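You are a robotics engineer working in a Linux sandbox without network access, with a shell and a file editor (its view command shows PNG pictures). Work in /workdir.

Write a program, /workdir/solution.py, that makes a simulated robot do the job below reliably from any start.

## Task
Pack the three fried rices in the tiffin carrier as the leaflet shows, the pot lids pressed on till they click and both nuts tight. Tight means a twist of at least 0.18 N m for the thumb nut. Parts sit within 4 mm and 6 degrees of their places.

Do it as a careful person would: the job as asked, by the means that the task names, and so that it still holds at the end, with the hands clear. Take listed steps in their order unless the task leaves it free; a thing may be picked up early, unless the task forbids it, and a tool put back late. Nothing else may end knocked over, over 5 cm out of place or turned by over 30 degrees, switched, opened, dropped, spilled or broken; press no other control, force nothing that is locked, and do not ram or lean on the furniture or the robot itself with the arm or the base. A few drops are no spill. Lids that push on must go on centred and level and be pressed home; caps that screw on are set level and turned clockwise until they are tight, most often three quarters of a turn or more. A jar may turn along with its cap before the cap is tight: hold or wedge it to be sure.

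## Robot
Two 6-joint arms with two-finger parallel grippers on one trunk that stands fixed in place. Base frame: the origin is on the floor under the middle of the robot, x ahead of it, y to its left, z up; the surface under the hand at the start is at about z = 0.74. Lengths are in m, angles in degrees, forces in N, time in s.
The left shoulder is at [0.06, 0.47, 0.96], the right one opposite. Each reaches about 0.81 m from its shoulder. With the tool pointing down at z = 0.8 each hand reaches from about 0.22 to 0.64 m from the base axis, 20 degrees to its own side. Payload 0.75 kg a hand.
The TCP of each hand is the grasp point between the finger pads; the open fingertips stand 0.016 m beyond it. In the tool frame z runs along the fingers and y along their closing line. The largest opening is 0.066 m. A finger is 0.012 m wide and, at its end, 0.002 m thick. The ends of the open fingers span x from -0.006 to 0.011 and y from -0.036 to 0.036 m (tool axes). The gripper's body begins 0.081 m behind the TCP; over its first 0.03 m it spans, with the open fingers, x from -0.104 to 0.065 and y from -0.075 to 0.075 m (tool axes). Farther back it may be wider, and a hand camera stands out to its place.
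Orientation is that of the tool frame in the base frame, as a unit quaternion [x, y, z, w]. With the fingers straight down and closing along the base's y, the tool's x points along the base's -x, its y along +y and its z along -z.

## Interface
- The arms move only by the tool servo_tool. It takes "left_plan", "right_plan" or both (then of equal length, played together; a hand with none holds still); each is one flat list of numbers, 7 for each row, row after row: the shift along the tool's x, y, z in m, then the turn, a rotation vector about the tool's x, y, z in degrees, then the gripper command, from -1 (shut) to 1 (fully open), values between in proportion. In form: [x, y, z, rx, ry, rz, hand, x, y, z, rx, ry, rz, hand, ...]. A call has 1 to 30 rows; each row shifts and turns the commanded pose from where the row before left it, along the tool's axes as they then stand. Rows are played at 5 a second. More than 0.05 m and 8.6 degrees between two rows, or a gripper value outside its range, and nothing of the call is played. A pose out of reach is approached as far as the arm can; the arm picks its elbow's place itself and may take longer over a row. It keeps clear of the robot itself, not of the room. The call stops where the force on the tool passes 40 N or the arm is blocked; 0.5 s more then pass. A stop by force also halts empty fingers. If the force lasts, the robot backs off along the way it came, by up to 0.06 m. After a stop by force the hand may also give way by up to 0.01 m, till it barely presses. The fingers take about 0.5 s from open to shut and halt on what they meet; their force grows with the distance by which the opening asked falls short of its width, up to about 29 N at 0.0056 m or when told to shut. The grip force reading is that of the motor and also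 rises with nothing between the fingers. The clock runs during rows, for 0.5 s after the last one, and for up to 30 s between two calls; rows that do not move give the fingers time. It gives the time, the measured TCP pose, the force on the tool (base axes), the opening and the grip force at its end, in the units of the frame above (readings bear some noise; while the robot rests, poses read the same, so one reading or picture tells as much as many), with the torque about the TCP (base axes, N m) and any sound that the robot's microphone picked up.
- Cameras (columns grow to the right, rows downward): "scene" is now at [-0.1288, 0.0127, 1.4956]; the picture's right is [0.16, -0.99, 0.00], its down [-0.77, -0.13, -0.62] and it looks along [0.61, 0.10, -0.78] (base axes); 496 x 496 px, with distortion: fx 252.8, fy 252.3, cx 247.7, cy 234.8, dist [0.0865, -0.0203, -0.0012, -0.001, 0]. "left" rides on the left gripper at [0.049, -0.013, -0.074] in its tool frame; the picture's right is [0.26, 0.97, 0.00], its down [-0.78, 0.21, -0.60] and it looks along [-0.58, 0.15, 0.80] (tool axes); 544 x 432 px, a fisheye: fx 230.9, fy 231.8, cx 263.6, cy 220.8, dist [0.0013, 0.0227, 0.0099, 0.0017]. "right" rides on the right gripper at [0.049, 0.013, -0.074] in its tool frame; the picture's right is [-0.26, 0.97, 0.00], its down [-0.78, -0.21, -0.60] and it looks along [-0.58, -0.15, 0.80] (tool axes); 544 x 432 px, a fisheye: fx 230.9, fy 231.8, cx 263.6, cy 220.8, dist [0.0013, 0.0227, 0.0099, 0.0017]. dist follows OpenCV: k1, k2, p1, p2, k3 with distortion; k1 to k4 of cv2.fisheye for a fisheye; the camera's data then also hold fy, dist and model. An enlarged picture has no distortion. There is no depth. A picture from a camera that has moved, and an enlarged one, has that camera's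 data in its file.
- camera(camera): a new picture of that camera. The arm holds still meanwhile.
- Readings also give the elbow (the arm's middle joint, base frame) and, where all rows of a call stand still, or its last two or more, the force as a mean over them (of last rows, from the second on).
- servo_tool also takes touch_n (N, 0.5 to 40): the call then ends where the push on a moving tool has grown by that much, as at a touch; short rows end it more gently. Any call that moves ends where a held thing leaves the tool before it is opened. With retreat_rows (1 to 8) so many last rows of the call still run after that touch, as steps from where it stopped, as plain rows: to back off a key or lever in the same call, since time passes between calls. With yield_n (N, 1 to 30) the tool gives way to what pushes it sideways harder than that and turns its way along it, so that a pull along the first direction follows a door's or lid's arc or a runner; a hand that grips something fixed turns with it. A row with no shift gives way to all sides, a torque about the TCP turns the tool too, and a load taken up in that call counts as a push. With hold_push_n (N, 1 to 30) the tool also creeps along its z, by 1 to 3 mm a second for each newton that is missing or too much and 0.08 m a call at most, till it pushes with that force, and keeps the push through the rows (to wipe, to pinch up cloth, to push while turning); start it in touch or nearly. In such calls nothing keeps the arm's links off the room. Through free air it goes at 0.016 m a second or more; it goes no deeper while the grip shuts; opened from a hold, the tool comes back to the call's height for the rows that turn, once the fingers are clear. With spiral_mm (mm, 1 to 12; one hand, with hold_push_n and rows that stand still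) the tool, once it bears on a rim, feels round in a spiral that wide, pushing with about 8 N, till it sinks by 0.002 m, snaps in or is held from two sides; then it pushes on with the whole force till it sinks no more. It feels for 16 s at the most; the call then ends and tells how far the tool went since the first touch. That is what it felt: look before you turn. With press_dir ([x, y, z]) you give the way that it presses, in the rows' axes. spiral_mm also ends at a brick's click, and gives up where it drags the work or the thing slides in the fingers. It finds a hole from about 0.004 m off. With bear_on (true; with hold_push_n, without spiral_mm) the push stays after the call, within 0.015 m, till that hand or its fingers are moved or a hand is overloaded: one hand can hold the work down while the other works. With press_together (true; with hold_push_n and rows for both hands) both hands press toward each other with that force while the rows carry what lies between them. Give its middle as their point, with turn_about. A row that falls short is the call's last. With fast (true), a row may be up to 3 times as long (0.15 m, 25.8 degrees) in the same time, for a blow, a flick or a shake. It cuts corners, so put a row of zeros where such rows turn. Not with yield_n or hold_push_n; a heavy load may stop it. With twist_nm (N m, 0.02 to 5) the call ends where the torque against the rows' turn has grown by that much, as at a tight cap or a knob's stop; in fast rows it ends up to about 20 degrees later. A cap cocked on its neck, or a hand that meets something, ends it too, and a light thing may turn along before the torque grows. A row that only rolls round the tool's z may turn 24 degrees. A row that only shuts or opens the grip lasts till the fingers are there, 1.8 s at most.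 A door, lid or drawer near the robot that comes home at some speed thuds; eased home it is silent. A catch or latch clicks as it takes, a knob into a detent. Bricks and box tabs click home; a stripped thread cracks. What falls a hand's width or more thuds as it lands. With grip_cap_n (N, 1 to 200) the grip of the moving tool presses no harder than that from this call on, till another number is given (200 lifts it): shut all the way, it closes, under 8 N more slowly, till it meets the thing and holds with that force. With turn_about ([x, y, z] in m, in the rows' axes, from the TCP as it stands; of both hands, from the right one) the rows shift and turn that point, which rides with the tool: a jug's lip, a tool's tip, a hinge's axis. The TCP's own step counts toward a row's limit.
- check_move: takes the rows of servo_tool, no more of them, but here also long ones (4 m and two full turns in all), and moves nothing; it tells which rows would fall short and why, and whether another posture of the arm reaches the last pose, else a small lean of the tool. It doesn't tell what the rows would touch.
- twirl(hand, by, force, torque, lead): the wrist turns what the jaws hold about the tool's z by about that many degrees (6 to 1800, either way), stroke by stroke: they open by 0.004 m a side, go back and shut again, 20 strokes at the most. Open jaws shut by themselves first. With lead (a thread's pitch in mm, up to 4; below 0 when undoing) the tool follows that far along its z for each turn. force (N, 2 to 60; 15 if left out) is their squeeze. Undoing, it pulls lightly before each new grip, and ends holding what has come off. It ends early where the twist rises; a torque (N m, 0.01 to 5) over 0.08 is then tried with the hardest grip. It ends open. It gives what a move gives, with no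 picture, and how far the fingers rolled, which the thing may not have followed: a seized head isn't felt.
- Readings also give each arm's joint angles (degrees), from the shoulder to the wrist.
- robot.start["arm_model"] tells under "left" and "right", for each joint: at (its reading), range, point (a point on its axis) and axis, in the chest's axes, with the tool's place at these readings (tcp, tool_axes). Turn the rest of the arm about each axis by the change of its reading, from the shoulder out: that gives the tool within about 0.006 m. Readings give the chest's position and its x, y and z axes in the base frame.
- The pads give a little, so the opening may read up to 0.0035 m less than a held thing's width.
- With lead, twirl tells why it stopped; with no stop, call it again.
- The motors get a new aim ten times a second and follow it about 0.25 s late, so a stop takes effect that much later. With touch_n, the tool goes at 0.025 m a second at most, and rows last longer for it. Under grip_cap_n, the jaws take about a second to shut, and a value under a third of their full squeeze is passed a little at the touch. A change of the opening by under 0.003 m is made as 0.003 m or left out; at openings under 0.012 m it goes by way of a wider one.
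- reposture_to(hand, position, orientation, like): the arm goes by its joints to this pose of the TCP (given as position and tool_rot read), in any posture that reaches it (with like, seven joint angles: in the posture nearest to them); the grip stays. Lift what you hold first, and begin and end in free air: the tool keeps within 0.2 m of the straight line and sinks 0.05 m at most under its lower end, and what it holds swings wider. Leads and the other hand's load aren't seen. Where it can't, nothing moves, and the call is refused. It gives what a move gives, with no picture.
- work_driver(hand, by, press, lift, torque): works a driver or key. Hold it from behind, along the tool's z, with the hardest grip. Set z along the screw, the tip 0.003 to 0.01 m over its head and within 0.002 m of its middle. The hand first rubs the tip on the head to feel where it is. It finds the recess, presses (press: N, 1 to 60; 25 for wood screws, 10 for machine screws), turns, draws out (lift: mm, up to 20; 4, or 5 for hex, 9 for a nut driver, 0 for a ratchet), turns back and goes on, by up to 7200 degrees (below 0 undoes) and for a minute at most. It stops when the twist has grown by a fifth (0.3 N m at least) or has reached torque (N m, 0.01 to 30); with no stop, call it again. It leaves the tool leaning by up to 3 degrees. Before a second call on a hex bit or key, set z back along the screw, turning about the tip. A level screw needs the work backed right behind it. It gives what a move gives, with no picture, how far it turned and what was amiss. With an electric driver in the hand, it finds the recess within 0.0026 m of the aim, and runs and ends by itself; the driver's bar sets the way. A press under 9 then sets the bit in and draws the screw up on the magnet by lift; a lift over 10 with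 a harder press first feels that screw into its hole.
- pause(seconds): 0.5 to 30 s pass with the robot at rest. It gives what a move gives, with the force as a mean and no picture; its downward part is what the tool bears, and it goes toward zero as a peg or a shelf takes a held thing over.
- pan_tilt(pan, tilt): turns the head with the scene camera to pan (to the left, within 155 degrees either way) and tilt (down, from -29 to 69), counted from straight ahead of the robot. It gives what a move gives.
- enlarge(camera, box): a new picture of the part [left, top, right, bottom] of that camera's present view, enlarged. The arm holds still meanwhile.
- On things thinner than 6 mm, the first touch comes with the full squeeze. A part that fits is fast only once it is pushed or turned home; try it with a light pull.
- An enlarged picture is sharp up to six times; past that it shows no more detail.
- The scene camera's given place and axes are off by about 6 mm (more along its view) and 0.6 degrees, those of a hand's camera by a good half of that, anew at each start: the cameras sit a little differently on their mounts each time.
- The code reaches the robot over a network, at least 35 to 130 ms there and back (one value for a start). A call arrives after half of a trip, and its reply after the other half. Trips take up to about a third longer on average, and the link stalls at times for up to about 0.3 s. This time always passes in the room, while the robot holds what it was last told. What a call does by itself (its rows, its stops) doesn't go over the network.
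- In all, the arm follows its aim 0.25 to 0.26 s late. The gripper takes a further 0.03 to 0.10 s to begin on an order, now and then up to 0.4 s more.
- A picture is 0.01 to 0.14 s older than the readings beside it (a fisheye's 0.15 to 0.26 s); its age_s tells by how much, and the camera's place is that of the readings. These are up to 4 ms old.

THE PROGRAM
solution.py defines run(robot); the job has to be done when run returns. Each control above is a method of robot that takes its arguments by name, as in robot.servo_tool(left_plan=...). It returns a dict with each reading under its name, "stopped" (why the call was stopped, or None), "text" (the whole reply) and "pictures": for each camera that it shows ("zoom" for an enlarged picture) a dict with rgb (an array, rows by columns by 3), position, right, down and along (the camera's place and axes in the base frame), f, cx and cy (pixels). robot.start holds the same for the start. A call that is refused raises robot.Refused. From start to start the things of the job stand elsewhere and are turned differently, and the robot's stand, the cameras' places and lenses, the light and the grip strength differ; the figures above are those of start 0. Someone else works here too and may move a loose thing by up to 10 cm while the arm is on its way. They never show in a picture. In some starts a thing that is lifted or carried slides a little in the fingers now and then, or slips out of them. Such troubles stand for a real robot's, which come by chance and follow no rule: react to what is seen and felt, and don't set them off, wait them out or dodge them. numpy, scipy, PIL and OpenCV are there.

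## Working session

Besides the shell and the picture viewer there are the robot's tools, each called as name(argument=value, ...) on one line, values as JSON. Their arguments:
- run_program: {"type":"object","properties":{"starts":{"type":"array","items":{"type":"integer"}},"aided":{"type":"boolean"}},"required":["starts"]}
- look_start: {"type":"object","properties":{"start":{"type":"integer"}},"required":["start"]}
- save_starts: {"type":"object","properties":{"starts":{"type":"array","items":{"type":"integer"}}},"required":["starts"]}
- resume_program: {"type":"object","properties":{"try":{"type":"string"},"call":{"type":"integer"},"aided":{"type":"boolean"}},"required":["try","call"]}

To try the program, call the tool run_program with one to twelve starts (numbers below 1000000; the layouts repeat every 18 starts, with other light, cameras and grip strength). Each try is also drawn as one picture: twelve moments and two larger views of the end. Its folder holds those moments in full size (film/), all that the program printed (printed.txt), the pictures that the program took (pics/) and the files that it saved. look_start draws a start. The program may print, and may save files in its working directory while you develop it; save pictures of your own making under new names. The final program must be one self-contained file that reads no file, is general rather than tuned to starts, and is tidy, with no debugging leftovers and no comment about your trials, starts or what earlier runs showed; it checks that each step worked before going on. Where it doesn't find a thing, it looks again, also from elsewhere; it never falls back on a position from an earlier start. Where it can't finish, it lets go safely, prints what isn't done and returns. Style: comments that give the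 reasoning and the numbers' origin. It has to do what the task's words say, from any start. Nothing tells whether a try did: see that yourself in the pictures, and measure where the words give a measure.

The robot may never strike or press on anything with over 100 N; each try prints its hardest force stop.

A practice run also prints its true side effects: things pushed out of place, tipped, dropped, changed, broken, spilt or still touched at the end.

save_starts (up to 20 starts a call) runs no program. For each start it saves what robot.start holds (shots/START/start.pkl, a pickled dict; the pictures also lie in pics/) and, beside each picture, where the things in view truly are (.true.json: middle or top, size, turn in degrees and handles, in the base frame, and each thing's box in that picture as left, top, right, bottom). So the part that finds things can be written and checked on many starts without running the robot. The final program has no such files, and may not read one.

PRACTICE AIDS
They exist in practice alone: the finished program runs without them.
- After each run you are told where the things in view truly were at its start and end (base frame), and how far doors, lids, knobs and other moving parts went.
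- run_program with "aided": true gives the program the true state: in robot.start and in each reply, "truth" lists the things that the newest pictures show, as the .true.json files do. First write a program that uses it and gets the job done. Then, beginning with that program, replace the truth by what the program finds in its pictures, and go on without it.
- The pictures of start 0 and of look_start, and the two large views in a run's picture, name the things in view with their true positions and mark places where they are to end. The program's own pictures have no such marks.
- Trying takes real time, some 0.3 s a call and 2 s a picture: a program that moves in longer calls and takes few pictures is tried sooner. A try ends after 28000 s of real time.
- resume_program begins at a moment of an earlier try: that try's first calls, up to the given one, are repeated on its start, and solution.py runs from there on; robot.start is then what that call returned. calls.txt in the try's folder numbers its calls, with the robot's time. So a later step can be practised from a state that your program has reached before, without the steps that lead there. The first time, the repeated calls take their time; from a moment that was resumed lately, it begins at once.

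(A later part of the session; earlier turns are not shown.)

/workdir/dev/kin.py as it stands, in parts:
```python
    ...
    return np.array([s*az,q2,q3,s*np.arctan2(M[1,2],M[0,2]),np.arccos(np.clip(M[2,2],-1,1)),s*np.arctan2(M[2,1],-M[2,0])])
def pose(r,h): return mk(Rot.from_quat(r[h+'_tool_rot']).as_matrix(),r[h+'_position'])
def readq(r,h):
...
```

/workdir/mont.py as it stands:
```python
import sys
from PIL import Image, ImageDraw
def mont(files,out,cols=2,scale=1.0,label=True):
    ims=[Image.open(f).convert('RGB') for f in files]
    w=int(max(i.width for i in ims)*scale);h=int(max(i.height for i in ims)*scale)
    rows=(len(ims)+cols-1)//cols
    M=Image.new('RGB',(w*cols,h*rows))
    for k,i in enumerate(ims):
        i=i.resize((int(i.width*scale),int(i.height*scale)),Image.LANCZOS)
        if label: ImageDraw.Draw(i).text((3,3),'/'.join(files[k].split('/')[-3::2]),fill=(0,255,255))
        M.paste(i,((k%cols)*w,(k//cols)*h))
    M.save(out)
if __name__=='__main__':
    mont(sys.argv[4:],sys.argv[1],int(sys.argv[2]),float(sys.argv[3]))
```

View /workdir/tmp/a.png

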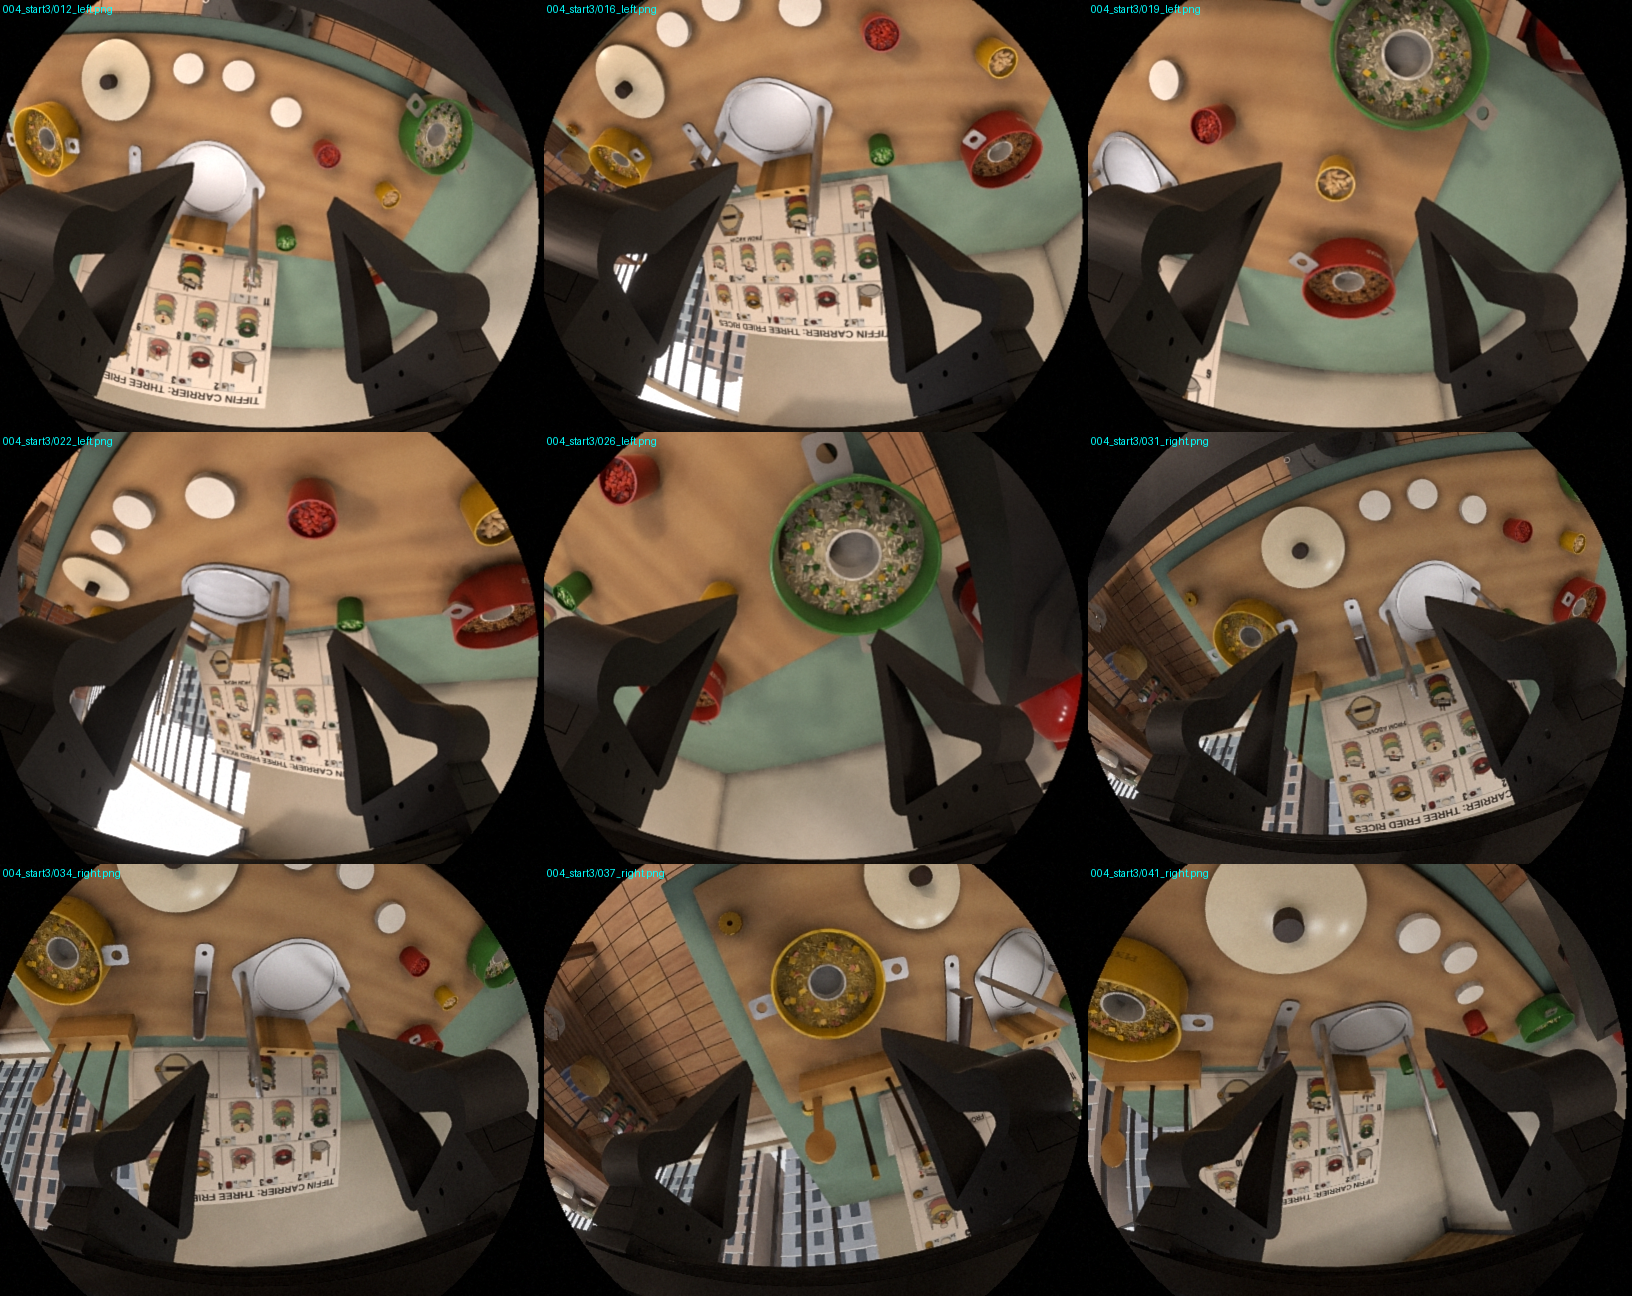

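View /workdir/tmp/b.png

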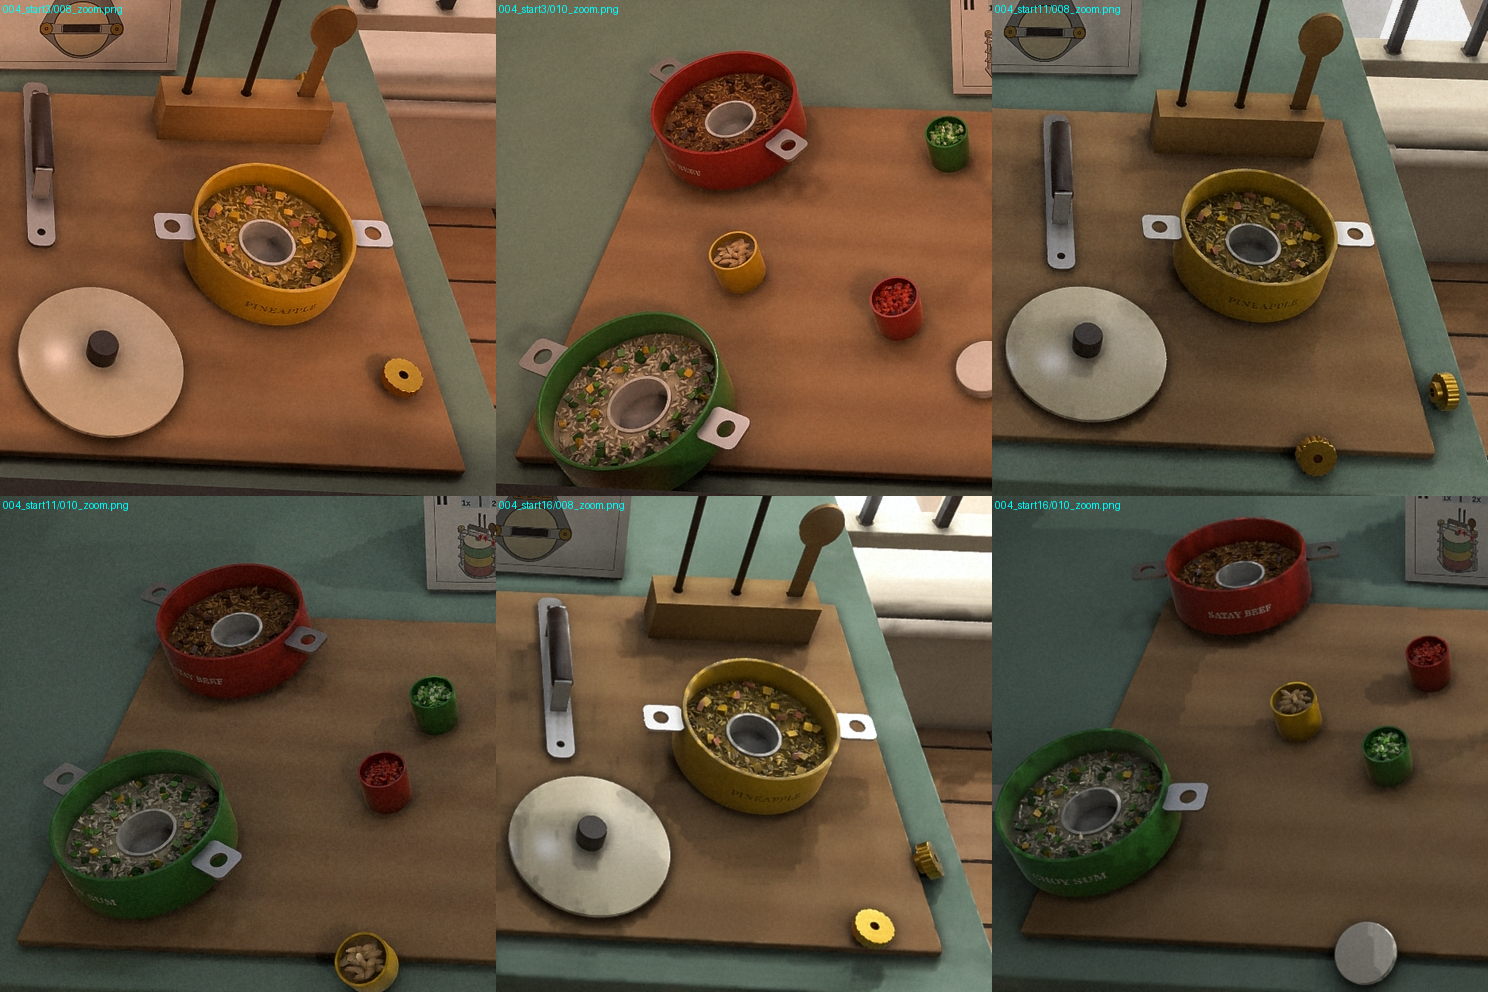

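```bash
mkdir -p /workdir/src; cd /workdir; cat > src/10_geometry.py <<'E'
# ---------------------------------------------------------------- geometry
UP = np.array([0.0, 0.0, 1.0])
rad, deg, norm = np.radians, np.degrees, np.linalg.norm


def rot_y(a):
    c, s = np.cos(a), np.sin(a)
    return np.array([[c, 0, s], [0, 1, 0], [-s, 0, c]])


def rot_z(a):
    c, s = np.cos(a), np.sin(a)
    return np.array([[c, -s, 0], [s, c, 0], [0, 0, 1]])


def rot(vector):
    """Rotation matrix of a rotation vector."""
    return cv2.Rodrigues(np.array(vector, float))[0]


def rotvec(R):
    return Rotation.from_matrix(R).as_rotvec()


def pose(p=(0, 0, 0), R=None):
    T = np.eye(4)
    T[:3, 3] = p
    if R is not None:
        T[:3, :3] = R
    return T


def inv(T):
    return pose(-T[:3, :3].T @ T[:3, 3], T[:3, :3].T)


def apply(T, points):
    return np.asarray(points, float) @ T[:3, :3].T + T[:3, 3]


def shifted(T, shift):
    return pose(T[:3, 3] + shift, T[:3, :3])


def twisted(T, twist, centre=None):
    """T moved by a twist (shift, rotation vector about centre), in base axes."""
    centre = T[:3, 3] if centre is None else centre
    R = rot(twist[3:])
    return pose(centre + twist[:3] + R @ (T[:3, 3] - centre), R @ T[:3, :3])


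def twist_to(A, B):
    """The twist about A's origin that takes pose A to pose B."""
    return np.r_[B[:3, 3] - A[:3, 3], rotvec(B[:3, :3] @ A[:3, :3].T)]


def unit(v):
    v = np.asarray(v, float)
    return v / np.maximum(norm(v, axis=-1, keepdims=True), 1e-12)


def cross(a, b):
    """np.cross without its overhead."""
    return np.stack([a[..., 1] * b[..., 2] - a[..., 2] * b[..., 1],
                     a[..., 2] * b[..., 0] - a[..., 0] * b[..., 2],
                     a[..., 0] * b[..., 1] - a[..., 1] * b[..., 0]], -1)


def align(a, b):
    """The smallest rotation that takes direction a to direction b."""
    axis = cross(a, b)
    return rot(unit(axis) * np.arctan2(norm(axis), a @ b))


def yaw_of(T):
    return np.arctan2(T[1, 0] - T[0, 1], T[0, 0] + T[1, 1])


def tilt_of(T):
    return np.arccos(np.clip(T[2, 2], -1, 1))


def wrap(a, period=2 * np.pi):
    return (a + period / 2) % period - period / 2


def heading(a):
    return np.array([np.cos(a), np.sin(a), 0.0])
E
cat > src/20_shapes.py <<'E'
# ---------------------------------------------------------------- shapes
class Shape:
    """A rigid thing as a few primitives in its own frame.

    It knows its edges (to find it in pictures), what it hides from a camera,
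    and the distance to its solid (to keep the hands clear of it).
    """

    def __init__(self, step=0.001):
        self.step = step
        self.points, self.tangents = np.zeros((0, 3)), np.zeros((0, 3))
        self.tags = np.zeros(0, "U12")
        self.cones, self.tubes, self.boxes, self.hulls = [], [], [], []
        self.low, self.high = np.full(3, np.inf), np.full(3, -np.inf)

    def _grow(self, points):
        self.low = np.minimum(self.low, np.min(points, 0))
        self.high = np.maximum(self.high, np.max(points, 0))

    def _add(self, points, tangents, tag):
        self.points = np.vstack([self.points, points])
        self.tangents = np.vstack([self.tangents, unit(tangents)])
        self.tags = np.r_[self.tags, [tag] * len(points)]
        self._grow(points)

    def line(self, a, b, tag=""):
        a, b = np.array(a, float), np.array(b, float)
        n = max(2, int(norm(b - a) / self.step))
        self._add(a + np.outer((np.arange(n) + 0.5) / n, b - a), np.tile(b - a, (n, 1)), tag)

    def circle(self, r, z, at=(0, 0), arc=(0, 360), tag=""):
        span = rad(arc[1] - arc[0])
        n = max(int(r * span / self.step), int(span * 5), 2)
        a = rad(arc[0]) + span * (np.arange(n) + 0.5) / n
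        c, s = np.cos(a), np.sin(a)
        self._add(np.c_[at[0] + r * c, at[1] + r * s, np.full(n, z)], np.c_[-s, c, 0 * a], tag)

    def sides(self, r0, z0, r1, z1, at=(0, 0), tag=""):
        """The two outlines of an upright cone; they move with the viewpoint."""
        self.cones.append((r0, z0, r1, z1, np.array(at, float), tag))

    def tube(self, r, z0, z1, at=(0, 0), bore=0.0):
        self.tubes.append((r, z0, z1, np.array(at, float), bore))
        self._grow([[at[0] - r, at[1] - r, z0], [at[0] + r, at[1] + r, z1]])

    def box(self, low, high):
        self.boxes.append((np.array(low, float), np.array(high, float)))
        self._grow([low, high])

    def hull(self, corners):
        self.hulls.append(np.unique(ConvexHull(corners).equations.round(6), axis=0))
        self._grow(corners)

    def edges(self, eye):
        """Edge points, their tangents and tags as seen from eye (own frame)."""
        P, D, tags = [self.points], [self.tangents], [self.tags]
        for r0, z0, r1, z1, at, tag in self.cones:
            v = eye[:2] - at
            r_eye = r0 + (r1 - r0) * (eye[2] - z0) / (z1 - z0)
            if norm(v) <= abs(r_eye) * 1.02:
                continue
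            n = max(3, int(abs(z1 - z0) / self.step))
            t = (np.arange(n) + 0.5) / n
            for sign in (-1, 1):
                u = heading(np.arctan2(v[1], v[0]) + sign * np.arccos(r_eye / norm(v)))
                a, b = np.r_[at, z0] + r0 * u, np.r_[at, z1] + r1 * u
                P.append(a + np.outer(t, b - a))
                D.append(np.tile(unit(b - a), (n, 1)))
                tags.append([tag] * n)
        return np.vstack(P), np.vstack(D), np.concatenate(tags)

    def hides(self, points, eye, slack):
        """Which sight lines from points to eye (own frame) pass through the solid,
        made smaller by slack so that a thing does not hide its own edges."""
        d = eye - points
        d[np.abs(d) < 1e-9] = 1e-9
        hidden = np.zeros(len(points), bool)

        def slab(low, high, p, d):
            t0, t1 = (low - p) / d, (high - p) / d
            return np.maximum(np.minimum(t0, t1).max(1), 0), np.minimum(np.maximum(t0, t1).min(1), 1)

        t0, t1 = slab(self.low + min(slack, 0), self.high - min(slack, 0), points, d)
        near = np.flatnonzero(t0 < t1)
        if not len(near):
            return hidden
        p, d = points[near], d[near]
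        hit = np.zeros(len(near), bool)
        for low, high in self.boxes:
            t0, t1 = slab(low + slack, high - slack, p, d)
            hit |= t0 < t1
        a = (d[:, :2] ** 2).sum(1)
        for r, z0, z1, at, bore in self.tubes:
            t0, t1 = slab(z0 + slack, z1 - slack, p[:, 2:], d[:, 2:])
            o = p[:, :2] - at
            closest = np.clip(-(o * d[:, :2]).sum(1) / a, t0, t1)
            r_at = [norm(o + t[:, None] * d[:, :2], axis=1) for t in (closest, t0, t1)]
            hit |= (t0 < t1) & (r_at[0] < r - slack) & (np.maximum(r_at[1], r_at[2]) > bore + slack)
        for planes in self.hulls:
            rate = d @ planes[:, :3].T
            t = -(p @ planes[:, :3].T + planes[:, 3] + slack) / np.where(rate == 0, 1e-12, rate)
            hit |= np.where(rate < 0, t, 0).max(1).clip(0) < np.where(rate >= 0, t, 1).min(1).clip(max=1)
        hidden[near] = hit
        return hidden

    def distance(self, p):
        """Signed distance from points (own frame) to the solid."""
        best = np.full(len(p), np.inf)

        def outside(gaps):
            return norm(np.maximum(gaps, 0), axis=1) + np.minimum(gaps.max(1), 0)

        for low, high in self.boxes:
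            best = np.minimum(best, outside(np.maximum(low - p, p - high)))
        for r, z0, z1, at, bore in self.tubes:
            rho = np.hypot(p[:, 0] - at[0], p[:, 1] - at[1])
            side = np.maximum(rho - r, bore - rho) if bore else rho - r
            best = np.minimum(best, outside(np.c_[side, np.maximum(z0 - p[:, 2], p[:, 2] - z1)]))
        for planes in self.hulls:
            best = np.minimum(best, (p @ planes[:, :3].T + planes[:, 3]).max(1))
        return best


class Thing:
    """A shape at a pose in the base frame."""

    def __init__(self, name, shape, T):
        self.name, self.shape, self.T = name, shape, T

    @property
    def p(self):
        return self.T[:3, 3]
E
cat > src/30_vision.py <<'E'
# ---------------------------------------------------------------- pictures
class View:
    """A picture with its camera. T is the camera's pose: right, down, along, place."""

    def __init__(self, picture, T=None):
        self.rgb = np.asarray(picture["rgb"])
        self.height, self.width = self.rgb.shape[:2]
        self.f = np.array([picture["f"], picture.get("fy", picture["f"])])
        self.centre = np.array([picture["cx"], picture["cy"]]) - PIXEL_ORIGIN
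        self.model, self.dist = picture.get("model"), picture.get("dist")
        axes = np.column_stack([picture[k] for k in ("right", "down", "along")])
        self.given = pose(picture["position"], Rotation.from_matrix(axes).as_matrix())
        self.T = self.given.copy() if T is None else T
        # Logarithms make an edge's strength independent of the light on it. Colour
        # counts more than brightness, which shadows and highlights also change.
        log = np.log(cv2.GaussianBlur(self.rgb.astype(np.float32), (0, 0), 0.8) + 14)
        self.tone = log @ np.array([[0.33, 1.1, 0.45], [0.34, -1.1, 0.45], [0.33, 0, -0.9]], np.float32)
        self._maps = {}

    def project(self, points):
        c = (points - self.T[:3, 3]) @ self.T[:3, :3]
        if self.model == "fisheye":
            rho = np.maximum(np.hypot(c[..., 0], c[..., 1]), 1e-9)
            a = np.arctan2(rho, c[..., 2])
            k, b = self.dist, np.minimum(a, 1.5) ** 2
            xy = c[..., :2] * (a * (1 + b * (k[0] + b * (k[1] + b * (k[2] + b * k[3])))) / rho)[..., None]
        else:
            xy = c[..., :2] / np.maximum(c[..., 2:], 1e-4)
            if self.dist is not None:
                k1, k2, p1, p2, _ = self.dist
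                x, y = xy[..., 0], xy[..., 1]
                b = np.minimum(x * x + y * y, 3.0)
                g = 1 + b * (k1 + b * k2)
                xy = np.stack([x * g + 2 * p1 * x * y + p2 * (b + 2 * x * x),
                               y * g + 2 * p2 * x * y + p1 * (b + 2 * y * y)], -1)
        return xy * self.f + self.centre

    def rays(self, pixels):
        """Unit sight lines (base axes) through pixels."""
        xy = (np.asarray(pixels, float).reshape(-1, 2) - self.centre) / self.f
        if self.model == "fisheye":
            r = np.maximum(norm(xy, axis=1), 1e-9)
            a, k = r.copy(), self.dist
            for _ in range(12):
                b = a * a
                a = 0.4 * a + 0.6 * r / (1 + b * (k[0] + b * (k[1] + b * (k[2] + b * k[3]))))
            c = np.c_[xy * (np.sin(a) / r)[:, None], np.cos(a)]
        else:
            if self.dist is not None:
                xy = cv2.undistortPoints(xy[:, None], np.eye(3), np.array(self.dist))[:, 0]
            c = unit(np.c_[xy, np.ones(len(xy))])
        return c @ self.T[:3, :3].T

    def on_level(self, pixels, z):
        """Where the sight lines through pixels meet the level z."""
        d = self.rays(pixels)
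        return self.T[:3, 3] + d * ((z - self.T[2, 3]) / np.minimum(d[:, 2], -1e-3))[:, None]

    def shows(self, uv, margin=3):
        ok = ((uv >= margin) & (uv <= np.array([self.width, self.height]) - 1 - margin)).all(-1)
        if self.model == "fisheye":     # the lens draws a circle of 272 px radius
            ok &= norm(uv - self.centre, axis=-1) < 266 - margin
        return ok

    def edge_maps(self, reach):
        """Edge strength (0..1) for 8 directions of the normal, spread by reach pixels."""
        if not self._maps:
            gx, gy = (cv2.Sobel(self.tone, -1, *d, scale=1 / 8) for d in ((1, 0), (0, 1)))
            xx, yy, xy = (cv2.GaussianBlur(cv2.transform(a * b, np.ones((1, 3))), (0, 0), 1.0)
                          for a, b in ((gx, gx), (gy, gy), (gx, gy)))
            scale = 1 / (xx + yy + EDGE ** 2)
            along, across = (xx - yy) * scale, 2 * xy * scale
            self._maps[0] = [np.maximum(along * np.float32(np.cos(a)) + across * np.float32(np.sin(a)), 0) ** 2
                             for a in np.arange(8) * np.pi / 4]
        if reach not in self._maps:
            disc = cv2.getStructuringElement(cv2.MORPH_RECT, (2 * (reach // 2) + 1,) * 2)
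            self._maps[reach] = np.array([cv2.blur(cv2.dilate(m, disc), (reach | 1,) * 2) for m in self._maps[0]])
        return self._maps[reach]


def sample(image, uv):
    """Bilinear samples of an image at pixel places of shape (n, m, 2)."""
    return cv2.remap(image, uv.astype(np.float32), None, cv2.INTER_LINEAR, borderMode=cv2.BORDER_REPLICATE)


class Freedom:
    """Things and views that may move together about centre, with covariance cov
    (shift in m, turn in rad, base axes)."""

    def __init__(self, members, centre, cov):
        self.members, self.centre = list(members), np.array(centre, float)
        values, vectors = np.linalg.eigh(np.diag(np.square(cov)) if np.ndim(cov) == 1 else cov)
        keep = values > 1e-14
        self.root = vectors[:, keep] * np.sqrt(values[keep])
        self.cov = self.root @ self.root.T


def spread(shift, turn):
    """Standard deviations for a Freedom from mm and degrees (one value or three)."""
    return np.r_[np.broadcast_to(shift, 3) * 1e-3, rad(np.broadcast_to(turn, 3))]


class Fit:
    """Moves things and cameras till the things' edges lie on the pictures' edges.

    The unknowns x are the Freedoms' twists in units of their standard deviations.
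    """

    def __init__(self, views, things, freedoms, blockers=(), gap=4.0):
        self.views, self.things, self.freedoms, self.gap = views, list(things), freedoms, gap
        self.blockers = [b for b in blockers if b not in self.things]
        self.start = {m: m.T for f in freedoms for m in f.members}
        self.cuts = np.cumsum([0] + [f.root.shape[1] for f in freedoms])
        self.x = np.zeros(self.cuts[-1])
        self.support, self.seen, self.score = {}, {}, 0.0

    def move_to(self, x):
        self.x = x
        for member, T in self.start.items():
            for i, f in reversed(list(enumerate(self.freedoms))):
                if member in f.members:
                    T = twisted(T, f.root @ x[self.cuts[i]:self.cuts[i + 1]], f.centre)
            member.T = T

    def pick(self, gap, margin=3):
        """Choose edge points that each view can see, about gap pixels apart."""
        self.picked = []
        for view in self.views:
            eye, parts = view.T[:3, 3], []
            for k, thing in enumerate(self.things):
                if not any((thing in f.members) != (view in f.members) for f in self.freedoms) and self.freedoms:
                    continue
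                P, D, tags = thing.shape.edges(apply(inv(thing.T), eye))
                W = apply(thing.T, P)
                uv = view.project(W)
                run = norm(view.project(W + D @ thing.T[:3, :3].T * thing.shape.step) - uv, axis=1)
                ok = view.shows(uv, margin)
                total = np.cumsum(np.minimum(run / gap, 1) * ok)
                keep = np.flatnonzero(np.diff(np.floor(total), prepend=0) > 0)
                parts.append((np.full(len(keep), k), P[keep], D[keep], W[keep], tags[keep]))
            if not parts:
                continue
            owner, P, D, W, tags = (np.concatenate(a) for a in zip(*parts))
            free = np.ones(len(W), bool)
            for thing in self.things + self.blockers:
                back = inv(thing.T)
                slack = 0.0003 if thing in self.things else -0.001
                free &= ~thing.shape.hides(apply(back, W), apply(back, eye), slack)
            if free.any():
                self.picked.append((view, owner[free], P[free], D[free], tags[free]))

    def linearise(self):
        """For each view: pixels, normals, and how the pixels move with x."""
        poses = np.array([t.T for t in self.things])
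        for view, owner, P, D, _ in self.picked:
            R = poses[owner, :3, :3]
            W = np.einsum("nij,nj->ni", R, P) + poses[owner, :3, 3]
            uv = view.project(W)
            G = np.stack([(view.project(W + e) - uv) / 1e-5 for e in np.eye(3) * 1e-5], -1)
            along = unit(np.einsum("nij,nj->ni", G, np.einsum("nij,nj->ni", R, D)))
            J = np.zeros((len(W), 2, len(self.x)))
            for i, f in enumerate(self.freedoms):
                sign = np.array([t in f.members for t in self.things], float)[owner] - (view in f.members)
                if sign.any():
                    full = np.concatenate([G, cross((W - f.centre)[:, None], G)], -1)
                    J[:, :, self.cuts[i]:self.cuts[i + 1]] = full @ f.root * sign[:, None, None]
            yield view, owner, uv, np.c_[-along[:, 1], along[:, 0]], J

    def search(self, tries=1500, points=350):
        """Coarse stage: random poses drawn from the prior, scored on spread edge
        maps, then drawn again closer and closer round the best ones."""
        self.pick(self.gap, margin=-20)
        data = list(self.linearise())
        if not data:
            return self
        rng = np.random.default_rng(0)
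        skip = max(1, sum(len(d[2]) for d in data) // points)
        data = [(v, uv[::skip], np.rint(np.arctan2(n[::skip, 1], n[::skip, 0]) * 8 / np.pi).astype(int) % 8, J[::skip])
                for v, _, uv, n, J in data]
        J = np.concatenate([d[3] for d in data]).reshape(-1, len(self.x))
        power, modes = np.linalg.eigh(J.T @ J * 2 / len(J))
        pixels = np.sqrt(np.maximum(power, 1e-9))     # mean pixel travel per sigma of each mode
        count = len(J) / 2
        best, radius = np.zeros((1, len(self.x))), pixels.max()
        while True:
            reach = int(np.clip(radius / 2.5, 1, 9)) | 1
            steps = rng.standard_normal((tries, len(self.x))) * np.minimum(radius / pixels, 1.2) @ modes.T
            X = best[np.arange(tries) % len(best)] + steps
            X[:len(best)] = best
            score = -0.004 * ((X + self.x) ** 2).sum(1)
            for view, uv, way, J in data:
                at = (X.astype(np.float32) @ J.reshape(-1, len(self.x)).T.astype(np.float32)
                      + (uv.ravel() + 0.5).astype(np.float32)).astype(np.int32)
                u, v = at[:, 0::2].clip(0, view.width - 1), at[:, 1::2].clip(0, view.height - 1)
                score += view.edge_maps(reach).ravel()[(way * view.height + v) * view.width + u].sum(1) / count
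            best = X[np.argsort(-score)[:max(4, int(min(radius, 10) * 4))]]
            if radius < 1.0:
                break
            radius *= 0.5
            tries = max(400, tries * 2 // 3)
        self.move_to(self.x + best[0])
        return self

    def refine(self, widths=(3.0, 1.5, 0.8)):
        """Fine stage: pull each point onto an edge along its normal, by weights
        that narrow from round to round (widths in pixels)."""
        information = np.eye(len(self.x))
        for turn, width in enumerate(widths):
            if turn in (0, len(widths) - 1):
                self.pick(self.gap)
            data = list(self.linearise())
            if not data:
                self.support = {t: 0.0 for t in self.things}
                self.seen = {t: 0 for t in self.things}
                return self
            found = [edge_peaks(view, uv, n, int(2.5 * width) + 3) for view, _, uv, n, _ in data]
            place, strength = (np.concatenate(a) for a in zip(*found))
            A = np.concatenate([np.einsum("ni,nij->nj", n, J) for _, _, _, n, J in data])
            owner = np.concatenate([d[1] for d in data])
            # Neighbouring points err alike, so a thing's points count as 40 at most.
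            share = np.minimum(1, 40 / np.bincount(owner).clip(1))[owner] ** 0.75
            dx = np.zeros(len(self.x))
            for w in (width, width * 0.8, width * 0.6, width * 0.6):
                w = max(w, 0.6)
                like = strength * np.exp(-0.5 * ((place - (A @ dx)[:, None]) / w) ** 2)
                total = like.sum(1)
                weight = total / (total + 0.15) * share / 0.5 ** 2
                target = (like * place).sum(1) / (total + 1e-9)
                information = np.eye(len(self.x)) + A.T @ (A * weight[:, None])
                dx = np.linalg.solve(information, A.T @ (weight * target) - self.x)
            self.move_to(self.x + dx)
        self.miss = place - (A @ dx)[:, None]
        self.hit = (strength * np.exp(-0.5 * self.miss ** 2)).max(1)
        self.seen = {t: int((owner == k).sum()) for k, t in enumerate(self.things)}
        self.support = {t: self.hit[owner == k].sum() / max(self.seen[t], 1) for k, t in enumerate(self.things)}
        self.score = self.hit.mean()
        self.cov = np.linalg.inv(information)
        for i, f in enumerate(self.freedoms):
            part = slice(self.cuts[i], self.cuts[i + 1])
            f.cov = f.root @ self.cov[part, part] @ f.root.T
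        return self


def edge_peaks(view, uv, normals, reach):
    """The three strongest edges within reach pixels along each normal:
    their offsets and strengths (0..1)."""
    steps = np.arange(-reach - 1, reach + 2)
    line = uv[:, None] + normals[:, None] * steps[:, None]
    side = 1.5 * np.c_[normals[:, 1], -normals[:, 0]][:, None]
    left, middle, right = (sample(view.tone, line + s * side) for s in (-1, 0, 1))
    profile = (left + middle + right) / 3
    slope = norm(profile[:, 2:] - profile[:, :-2], axis=2) / 2
    skew = norm(right - left, axis=2)[:, 1:-1] / 3      # large where an edge crosses at an angle
    a, b, c = slope[:, :-2], slope[:, 1:-1], slope[:, 2:]
    strength = ((b > a) & (b >= c)) * b * b / (b * b + 3 * skew[:, 1:-1] ** 2 + EDGE ** 2)
    place = steps[2:-2] + 0.5 * (a - c) / np.minimum(a - 2 * b + c, -1e-9)
    top = np.argsort(-strength, 1)[:, :3]
    return np.take_along_axis(place, top, 1).clip(-reach, reach), np.take_along_axis(strength, top, 1)
E
cat > src/00_head.py <<'E'
import cv2
import numpy as np
from scipy.spatial import ConvexHull
from scipy.spatial.transform import Rotation

PIXEL_ORIGIN = 0.5
EDGE = 0.03
E
python3 - <<'E'
import sys,pickle,numpy as np,cv2
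from PIL import Image
# do the fingers sit at the same pixels in all starts?
for h in ('left','right'):
    M=[]
    for s in range(18):
        im=pickle.load(open(f'/workdir/shots/{s}/start.pkl','rb'))['pictures'][h]['rgb'].astype(float)
        M.append(im)
    M=np.array(M)
    x0=150 if h=='left' else 160
    Image.fromarray(np.vstack([np.hstack([cv2.resize(np.clip(M[s][150:250,x0:x0+230]*1.5,0,255).astype(np.uint8),None,fx=1.5,fy=1.5) for s in range(r*4,r*4+4)]) for r in range(2)])).save(f'/workdir/tmp/f_{h}.png')
E
python3 mont.py tmp/a.png 1 1 tmp/f_left.png tmp/f_right.png
```

```text
(no output)
```

View /workdir/tmp/a.png

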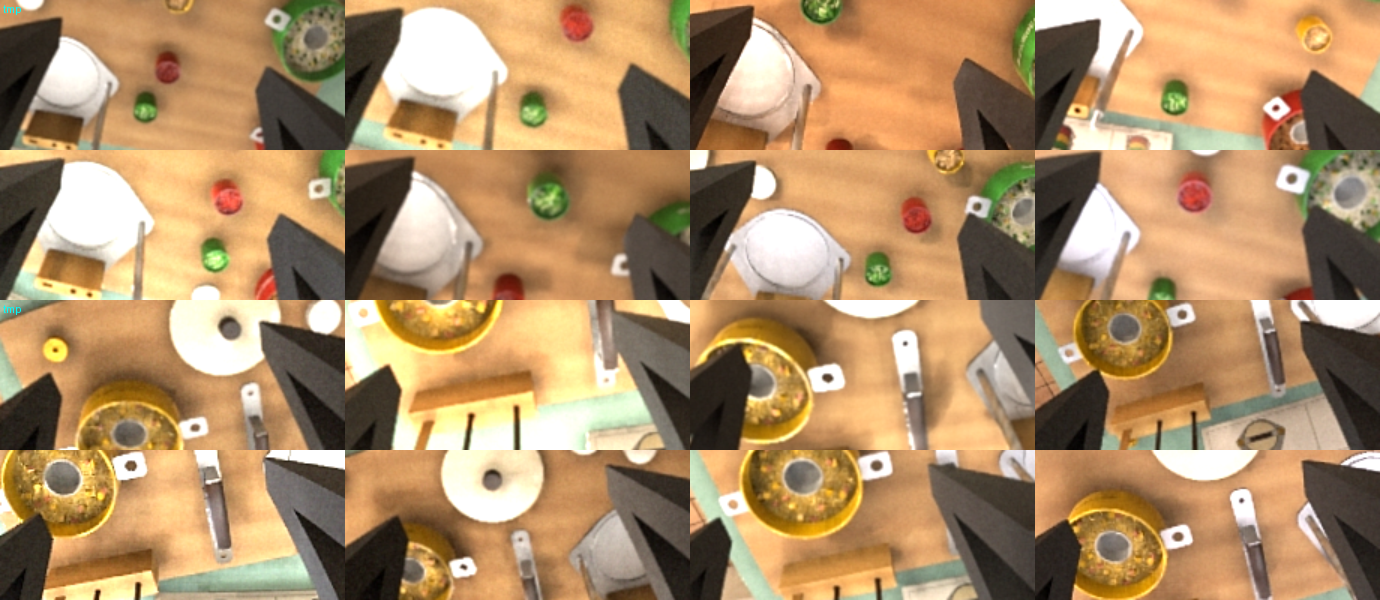

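```bash
cd /workdir; cat > dev/shapes_param.py <<'E'
DIM=dict(tR=.06,tRi=.058,tH=.05,wRo=.0215,wRi=.0195,wZ=.032,rice=.028,lugZ=.05,lugT=.002,lugW=.012,lugE=.089,lugH=.0062,rodY=.076,
 pR=.018,pRi=.0165,pH=.034,cR=.021,cH=.010,lR=.06,lZ0=.005,lZ1=.008,lZ2=.014,kR=.01,kZ=.03,
 fX=.04,plR=.066,plZ=.004,ringR=.062,ringRi=.058,ringZ=.006,rodR=.005,rodZ=.17,tipR=.003,tipZ=.188,tipZ0=.175,
 hX0=.07,hX1=.09,hY=.04,hZ=.07,hoX=.08,ho1=.028,ho2=.007,hoR=.005,slY=-.022,slW=.008,slT=.003,
 rX0=.12,rX1=.15,rY0=-.37,rY1=-.235,rZ=.045,bX=.17,bY=.41,
 haW=.011,haT=.003,haE=.089,haH=.0037,grX=.045,grZ=.045,grW=.007,grZ0=.031,
 nR=.0135,nZ0=.005,nZ1=.014,nC=.008,nH=.003)
def build(d):
    d=type('D',(),d);S={}
    s=S['tier']=Shape()
    s.circle(d.tR,d.tH,tag='rim');s.circle(d.tRi,d.tH,tag='rim');s.circle(d.tR,0.0005);s.sides(d.tR,0,d.tR,d.tH-.004)
    s.circle(d.wRo,d.wZ);s.circle(d.wRi,d.wZ)
    s.tube(d.tR,0,d.tH,bore=d.tRi);s.tube(d.tR,0,d.rice)
    for k in(-1,1):
        for y in(-d.lugW,d.lugW): s.line([k*.062,y,d.lugZ],[k*(d.lugE-.004),y,d.lugZ],'lug')
        s.line([k*d.lugE,-d.lugW+.004,d.lugZ],[k*d.lugE,d.lugW-.004,d.lugZ],'lug')
        s.circle(d.lugH,d.lugZ,(k*d.rodY,0),tag='lug')
        s.box([min(k*.059,k*d.lugE),-d.lugW,d.lugZ-d.lugT],[max(k*.059,k*d.lugE),d.lugW,d.lugZ])
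    s=S['pot']=Shape()
    s.circle(d.pR,d.pH);s.circle(d.pRi,d.pH);s.circle(d.pR,0.0005);s.sides(d.pR,0,d.pR,d.pH);s.tube(d.pR,0,d.pH)
    s=S['cap']=Shape()
    s.circle(d.cR,d.cH);s.circle(d.cR,0);s.sides(d.cR,0,d.cR,d.cH);s.tube(d.cR,0,d.cH)
    s=S['lid']=Shape()
    s.circle(d.lR,d.lZ0);s.circle(d.lR,d.lZ1);s.tube(d.lR,d.lZ0,d.lZ1);s.circle(d.kR,d.kZ);s.circle(d.kR,d.lZ2);s.sides(d.kR,d.lZ2,d.kR,d.kZ);s.tube(d.kR,d.lZ0,d.kZ)
    s=S['frame']=Shape()
    s.circle(d.ringR,d.ringZ);s.circle(d.ringRi,d.ringZ)
    s.circle(d.plR,d.plZ,arc=(140,220))
    for k in(-1,1):
        at=(0,k*d.rodY)
        s.sides(d.rodR,d.plZ,d.rodR,d.rodZ,at);s.sides(d.tipR,d.tipZ0,d.tipR,d.tipZ,at);s.circle(d.tipR,d.tipZ,at);s.circle(d.rodR,d.plZ,at)
        s.tube(d.rodR,0,d.rodZ,at);s.tube(d.tipR,0,d.tipZ,at)
    for x in(d.hX0,d.hX1): s.line([x,-d.hY+.004,d.hZ],[x,d.hY-.004,d.hZ])
    for y in(-d.hY,d.hY): s.line([d.hX0+.004,y,d.hZ],[d.hX1-.004,y,d.hZ])
    s.line([d.hX0,-d.hY+.004,d.plZ],[d.hX0,d.hY-.004,d.plZ])
    s.circle(d.hoR,d.hZ,(d.hoX,d.ho1));s.circle(d.hoR,d.hZ,(d.hoX,d.ho2))
    for k in(-1,1):
        s.line([d.hoX+k*d.slT,d.slY-d.slW,d.hZ],[d.hoX+k*d.slT,d.slY+d.slW,d.hZ]);s.line([d.hoX-d.slT,d.slY+k*d.slW,d.hZ],[d.hoX+d.slT,d.slY+k*d.slW,d.hZ])
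    s.box([d.hX0,-d.hY,0],[d.hX1,d.hY,d.hZ])
    s=S['board']=Shape(.003)
    for k in(-1,1):
        s.line([k*d.bX,-d.bY,0],[k*d.bX,d.bY,0]);s.line([-d.bX,k*d.bY,0],[d.bX,k*d.bY,0])
    for z in(0,d.rZ):
        for x in(d.rX0,d.rX1): s.line([x,d.rY0,z],[x,d.rY1,z])
        for y in(d.rY0,d.rY1): s.line([d.rX0,y,z],[d.rX1,y,z])
    for x in(d.rX0,d.rX1):
        for y in(d.rY0,d.rY1): s.line([x,y,0],[x,y,d.rZ])
    s.box([d.rX0,d.rY0,0],[d.rX1,d.rY1,d.rZ])
    s=S['handle']=Shape()
    for k in(-1,1):
        s.line([-d.haE+.006,k*d.haW,d.haT],[d.haE-.006,k*d.haW,d.haT]);s.line([k*d.haE,-.005,d.haT],[k*d.haE,.005,d.haT]);s.circle(d.haH,d.haT,(k*d.rodY,0))
    s.box([-d.haE,-d.haW,0],[d.haE,d.haW,d.haT]);s.box([-d.grX,-d.grW,d.grZ0],[d.grX,d.grW,d.grZ])
    s=S['nut']=Shape()
    s.circle(d.nR,d.nZ1);s.circle(d.nR,d.nZ0);s.sides(d.nR,d.nZ0,d.nR,d.nZ1);s.circle(d.nH,d.nZ1);s.circle(d.nC,0);s.sides(d.nC,0,d.nC,d.nZ0);s.tube(d.nR,d.nZ0,d.nZ1);s.tube(d.nC,0,d.nZ1)
    return S
KIND={'tier':'tier','pot':'pot','pot lid':'cap','carrier lid':'lid','carrier handle':'handle','thumb nut':'nut'}
def world(truth,S):
    th=[]
    for t in truth:
        k=KIND.get(t['name']) or KIND.get(t['name'].split()[-1])
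        if k and not t['tilt']:
            th.append(Thing(t['name'],S[k],pose([*t['centre'][:2],.749],rot_z(rad(t['yaw'])))));th[-1].kind=k
    lid=[t for t in th if t.kind=='lid'][0].p
    B=np.array([lid[0]+.1,lid[1]+.165,.749])
    for k,p in(('board',B),('frame',B+[DIM['fX'],0,0])):
        th.append(Thing(k,S[k],pose(p)));th[-1].kind=k
    return th
E
cat > dev/util.py <<'E'
import glob,json,pickle,time,sys,os
from PIL import Image
def load_pic(path):
    p=json.load(open(path[:-4]+'.json'));p['rgb']=np.array(Image.open(path).convert('RGB'));return p
def draw(view,things,blockers=(),scale=2,gap=3,gain=1.0,crop=None,col=(0,255,255)):
    f=Fit([view],things,[],blockers);f.pick(gap)
    im=cv2.resize(np.clip(view.rgb*float(gain),0,255).astype(np.uint8),None,fx=scale,fy=scale,interpolation=cv2.INTER_CUBIC)
    for v,o,uv,n,J in f.linearise():
        for u in ((uv+.5)*scale).astype(int):
            if 0<=u[1]<im.shape[0] and 0<=u[0]<im.shape[1]: im[u[1]-(scale>2):u[1]+1,u[0]-(scale>2):u[0]+1]=col
    if crop is not None:
        c=(np.array(crop)*scale).astype(int);im=im[max(c[1],0):c[3],max(c[0],0):c[2]]
    return im
def sheet(ims,out,cols=2):
    h=max(i.shape[0] for i in ims);w=max(i.shape[1] for i in ims);M=np.zeros((h*((len(ims)+cols-1)//cols),w*cols,3),np.uint8)
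    for k,i in enumerate(ims): M[k//cols*h:k//cols*h+i.shape[0],k%cols*w:k%cols*w+i.shape[1]]=i
    Image.fromarray(M).save(out)
np.set_printoptions(precision=4,suppress=True,linewidth=170)
E
cat > dev/env.py <<'E'
import glob as _g
for _f in sorted(_g.glob('/workdir/src/*.py')): exec(compile(open(_f).read(),_f,'exec'))
exec(open('/workdir/dev/util.py').read())
E
cat > dev/t1.py <<'E'
exec(open('/workdir/dev/env.py').read());exec(open('/workdir/dev/shapes_param.py').read())
S=build(DIM)
log=pickle.load(open('/workdir/runs/004_start3/log.pkl','rb'))
W=world(log[0][3]['truth'],S)
zs=[View(r['pictures']['zoom']) for tag,_,_,r in log if tag=='zoom'][1:5]
t=time.time()
f=Fit(zs,W,[Freedom(zs,zs[0].T[:3,3],spread(6,.6))]);f.search();print(time.time()-t);f.refine();print(time.time()-t,f.score,twist_to(zs[0].given,zs[0].T))
sheet([draw(v,W,scale=1.5) for v in zs],'/workdir/tmp/a.png')
E
python3 dev/t1.py
```

```text
0.984994649887085
1.2049400806427002 0.6096669976821701 [-0.0015 -0.004  -0.      0.0078 -0.0053 -0.0053]
```

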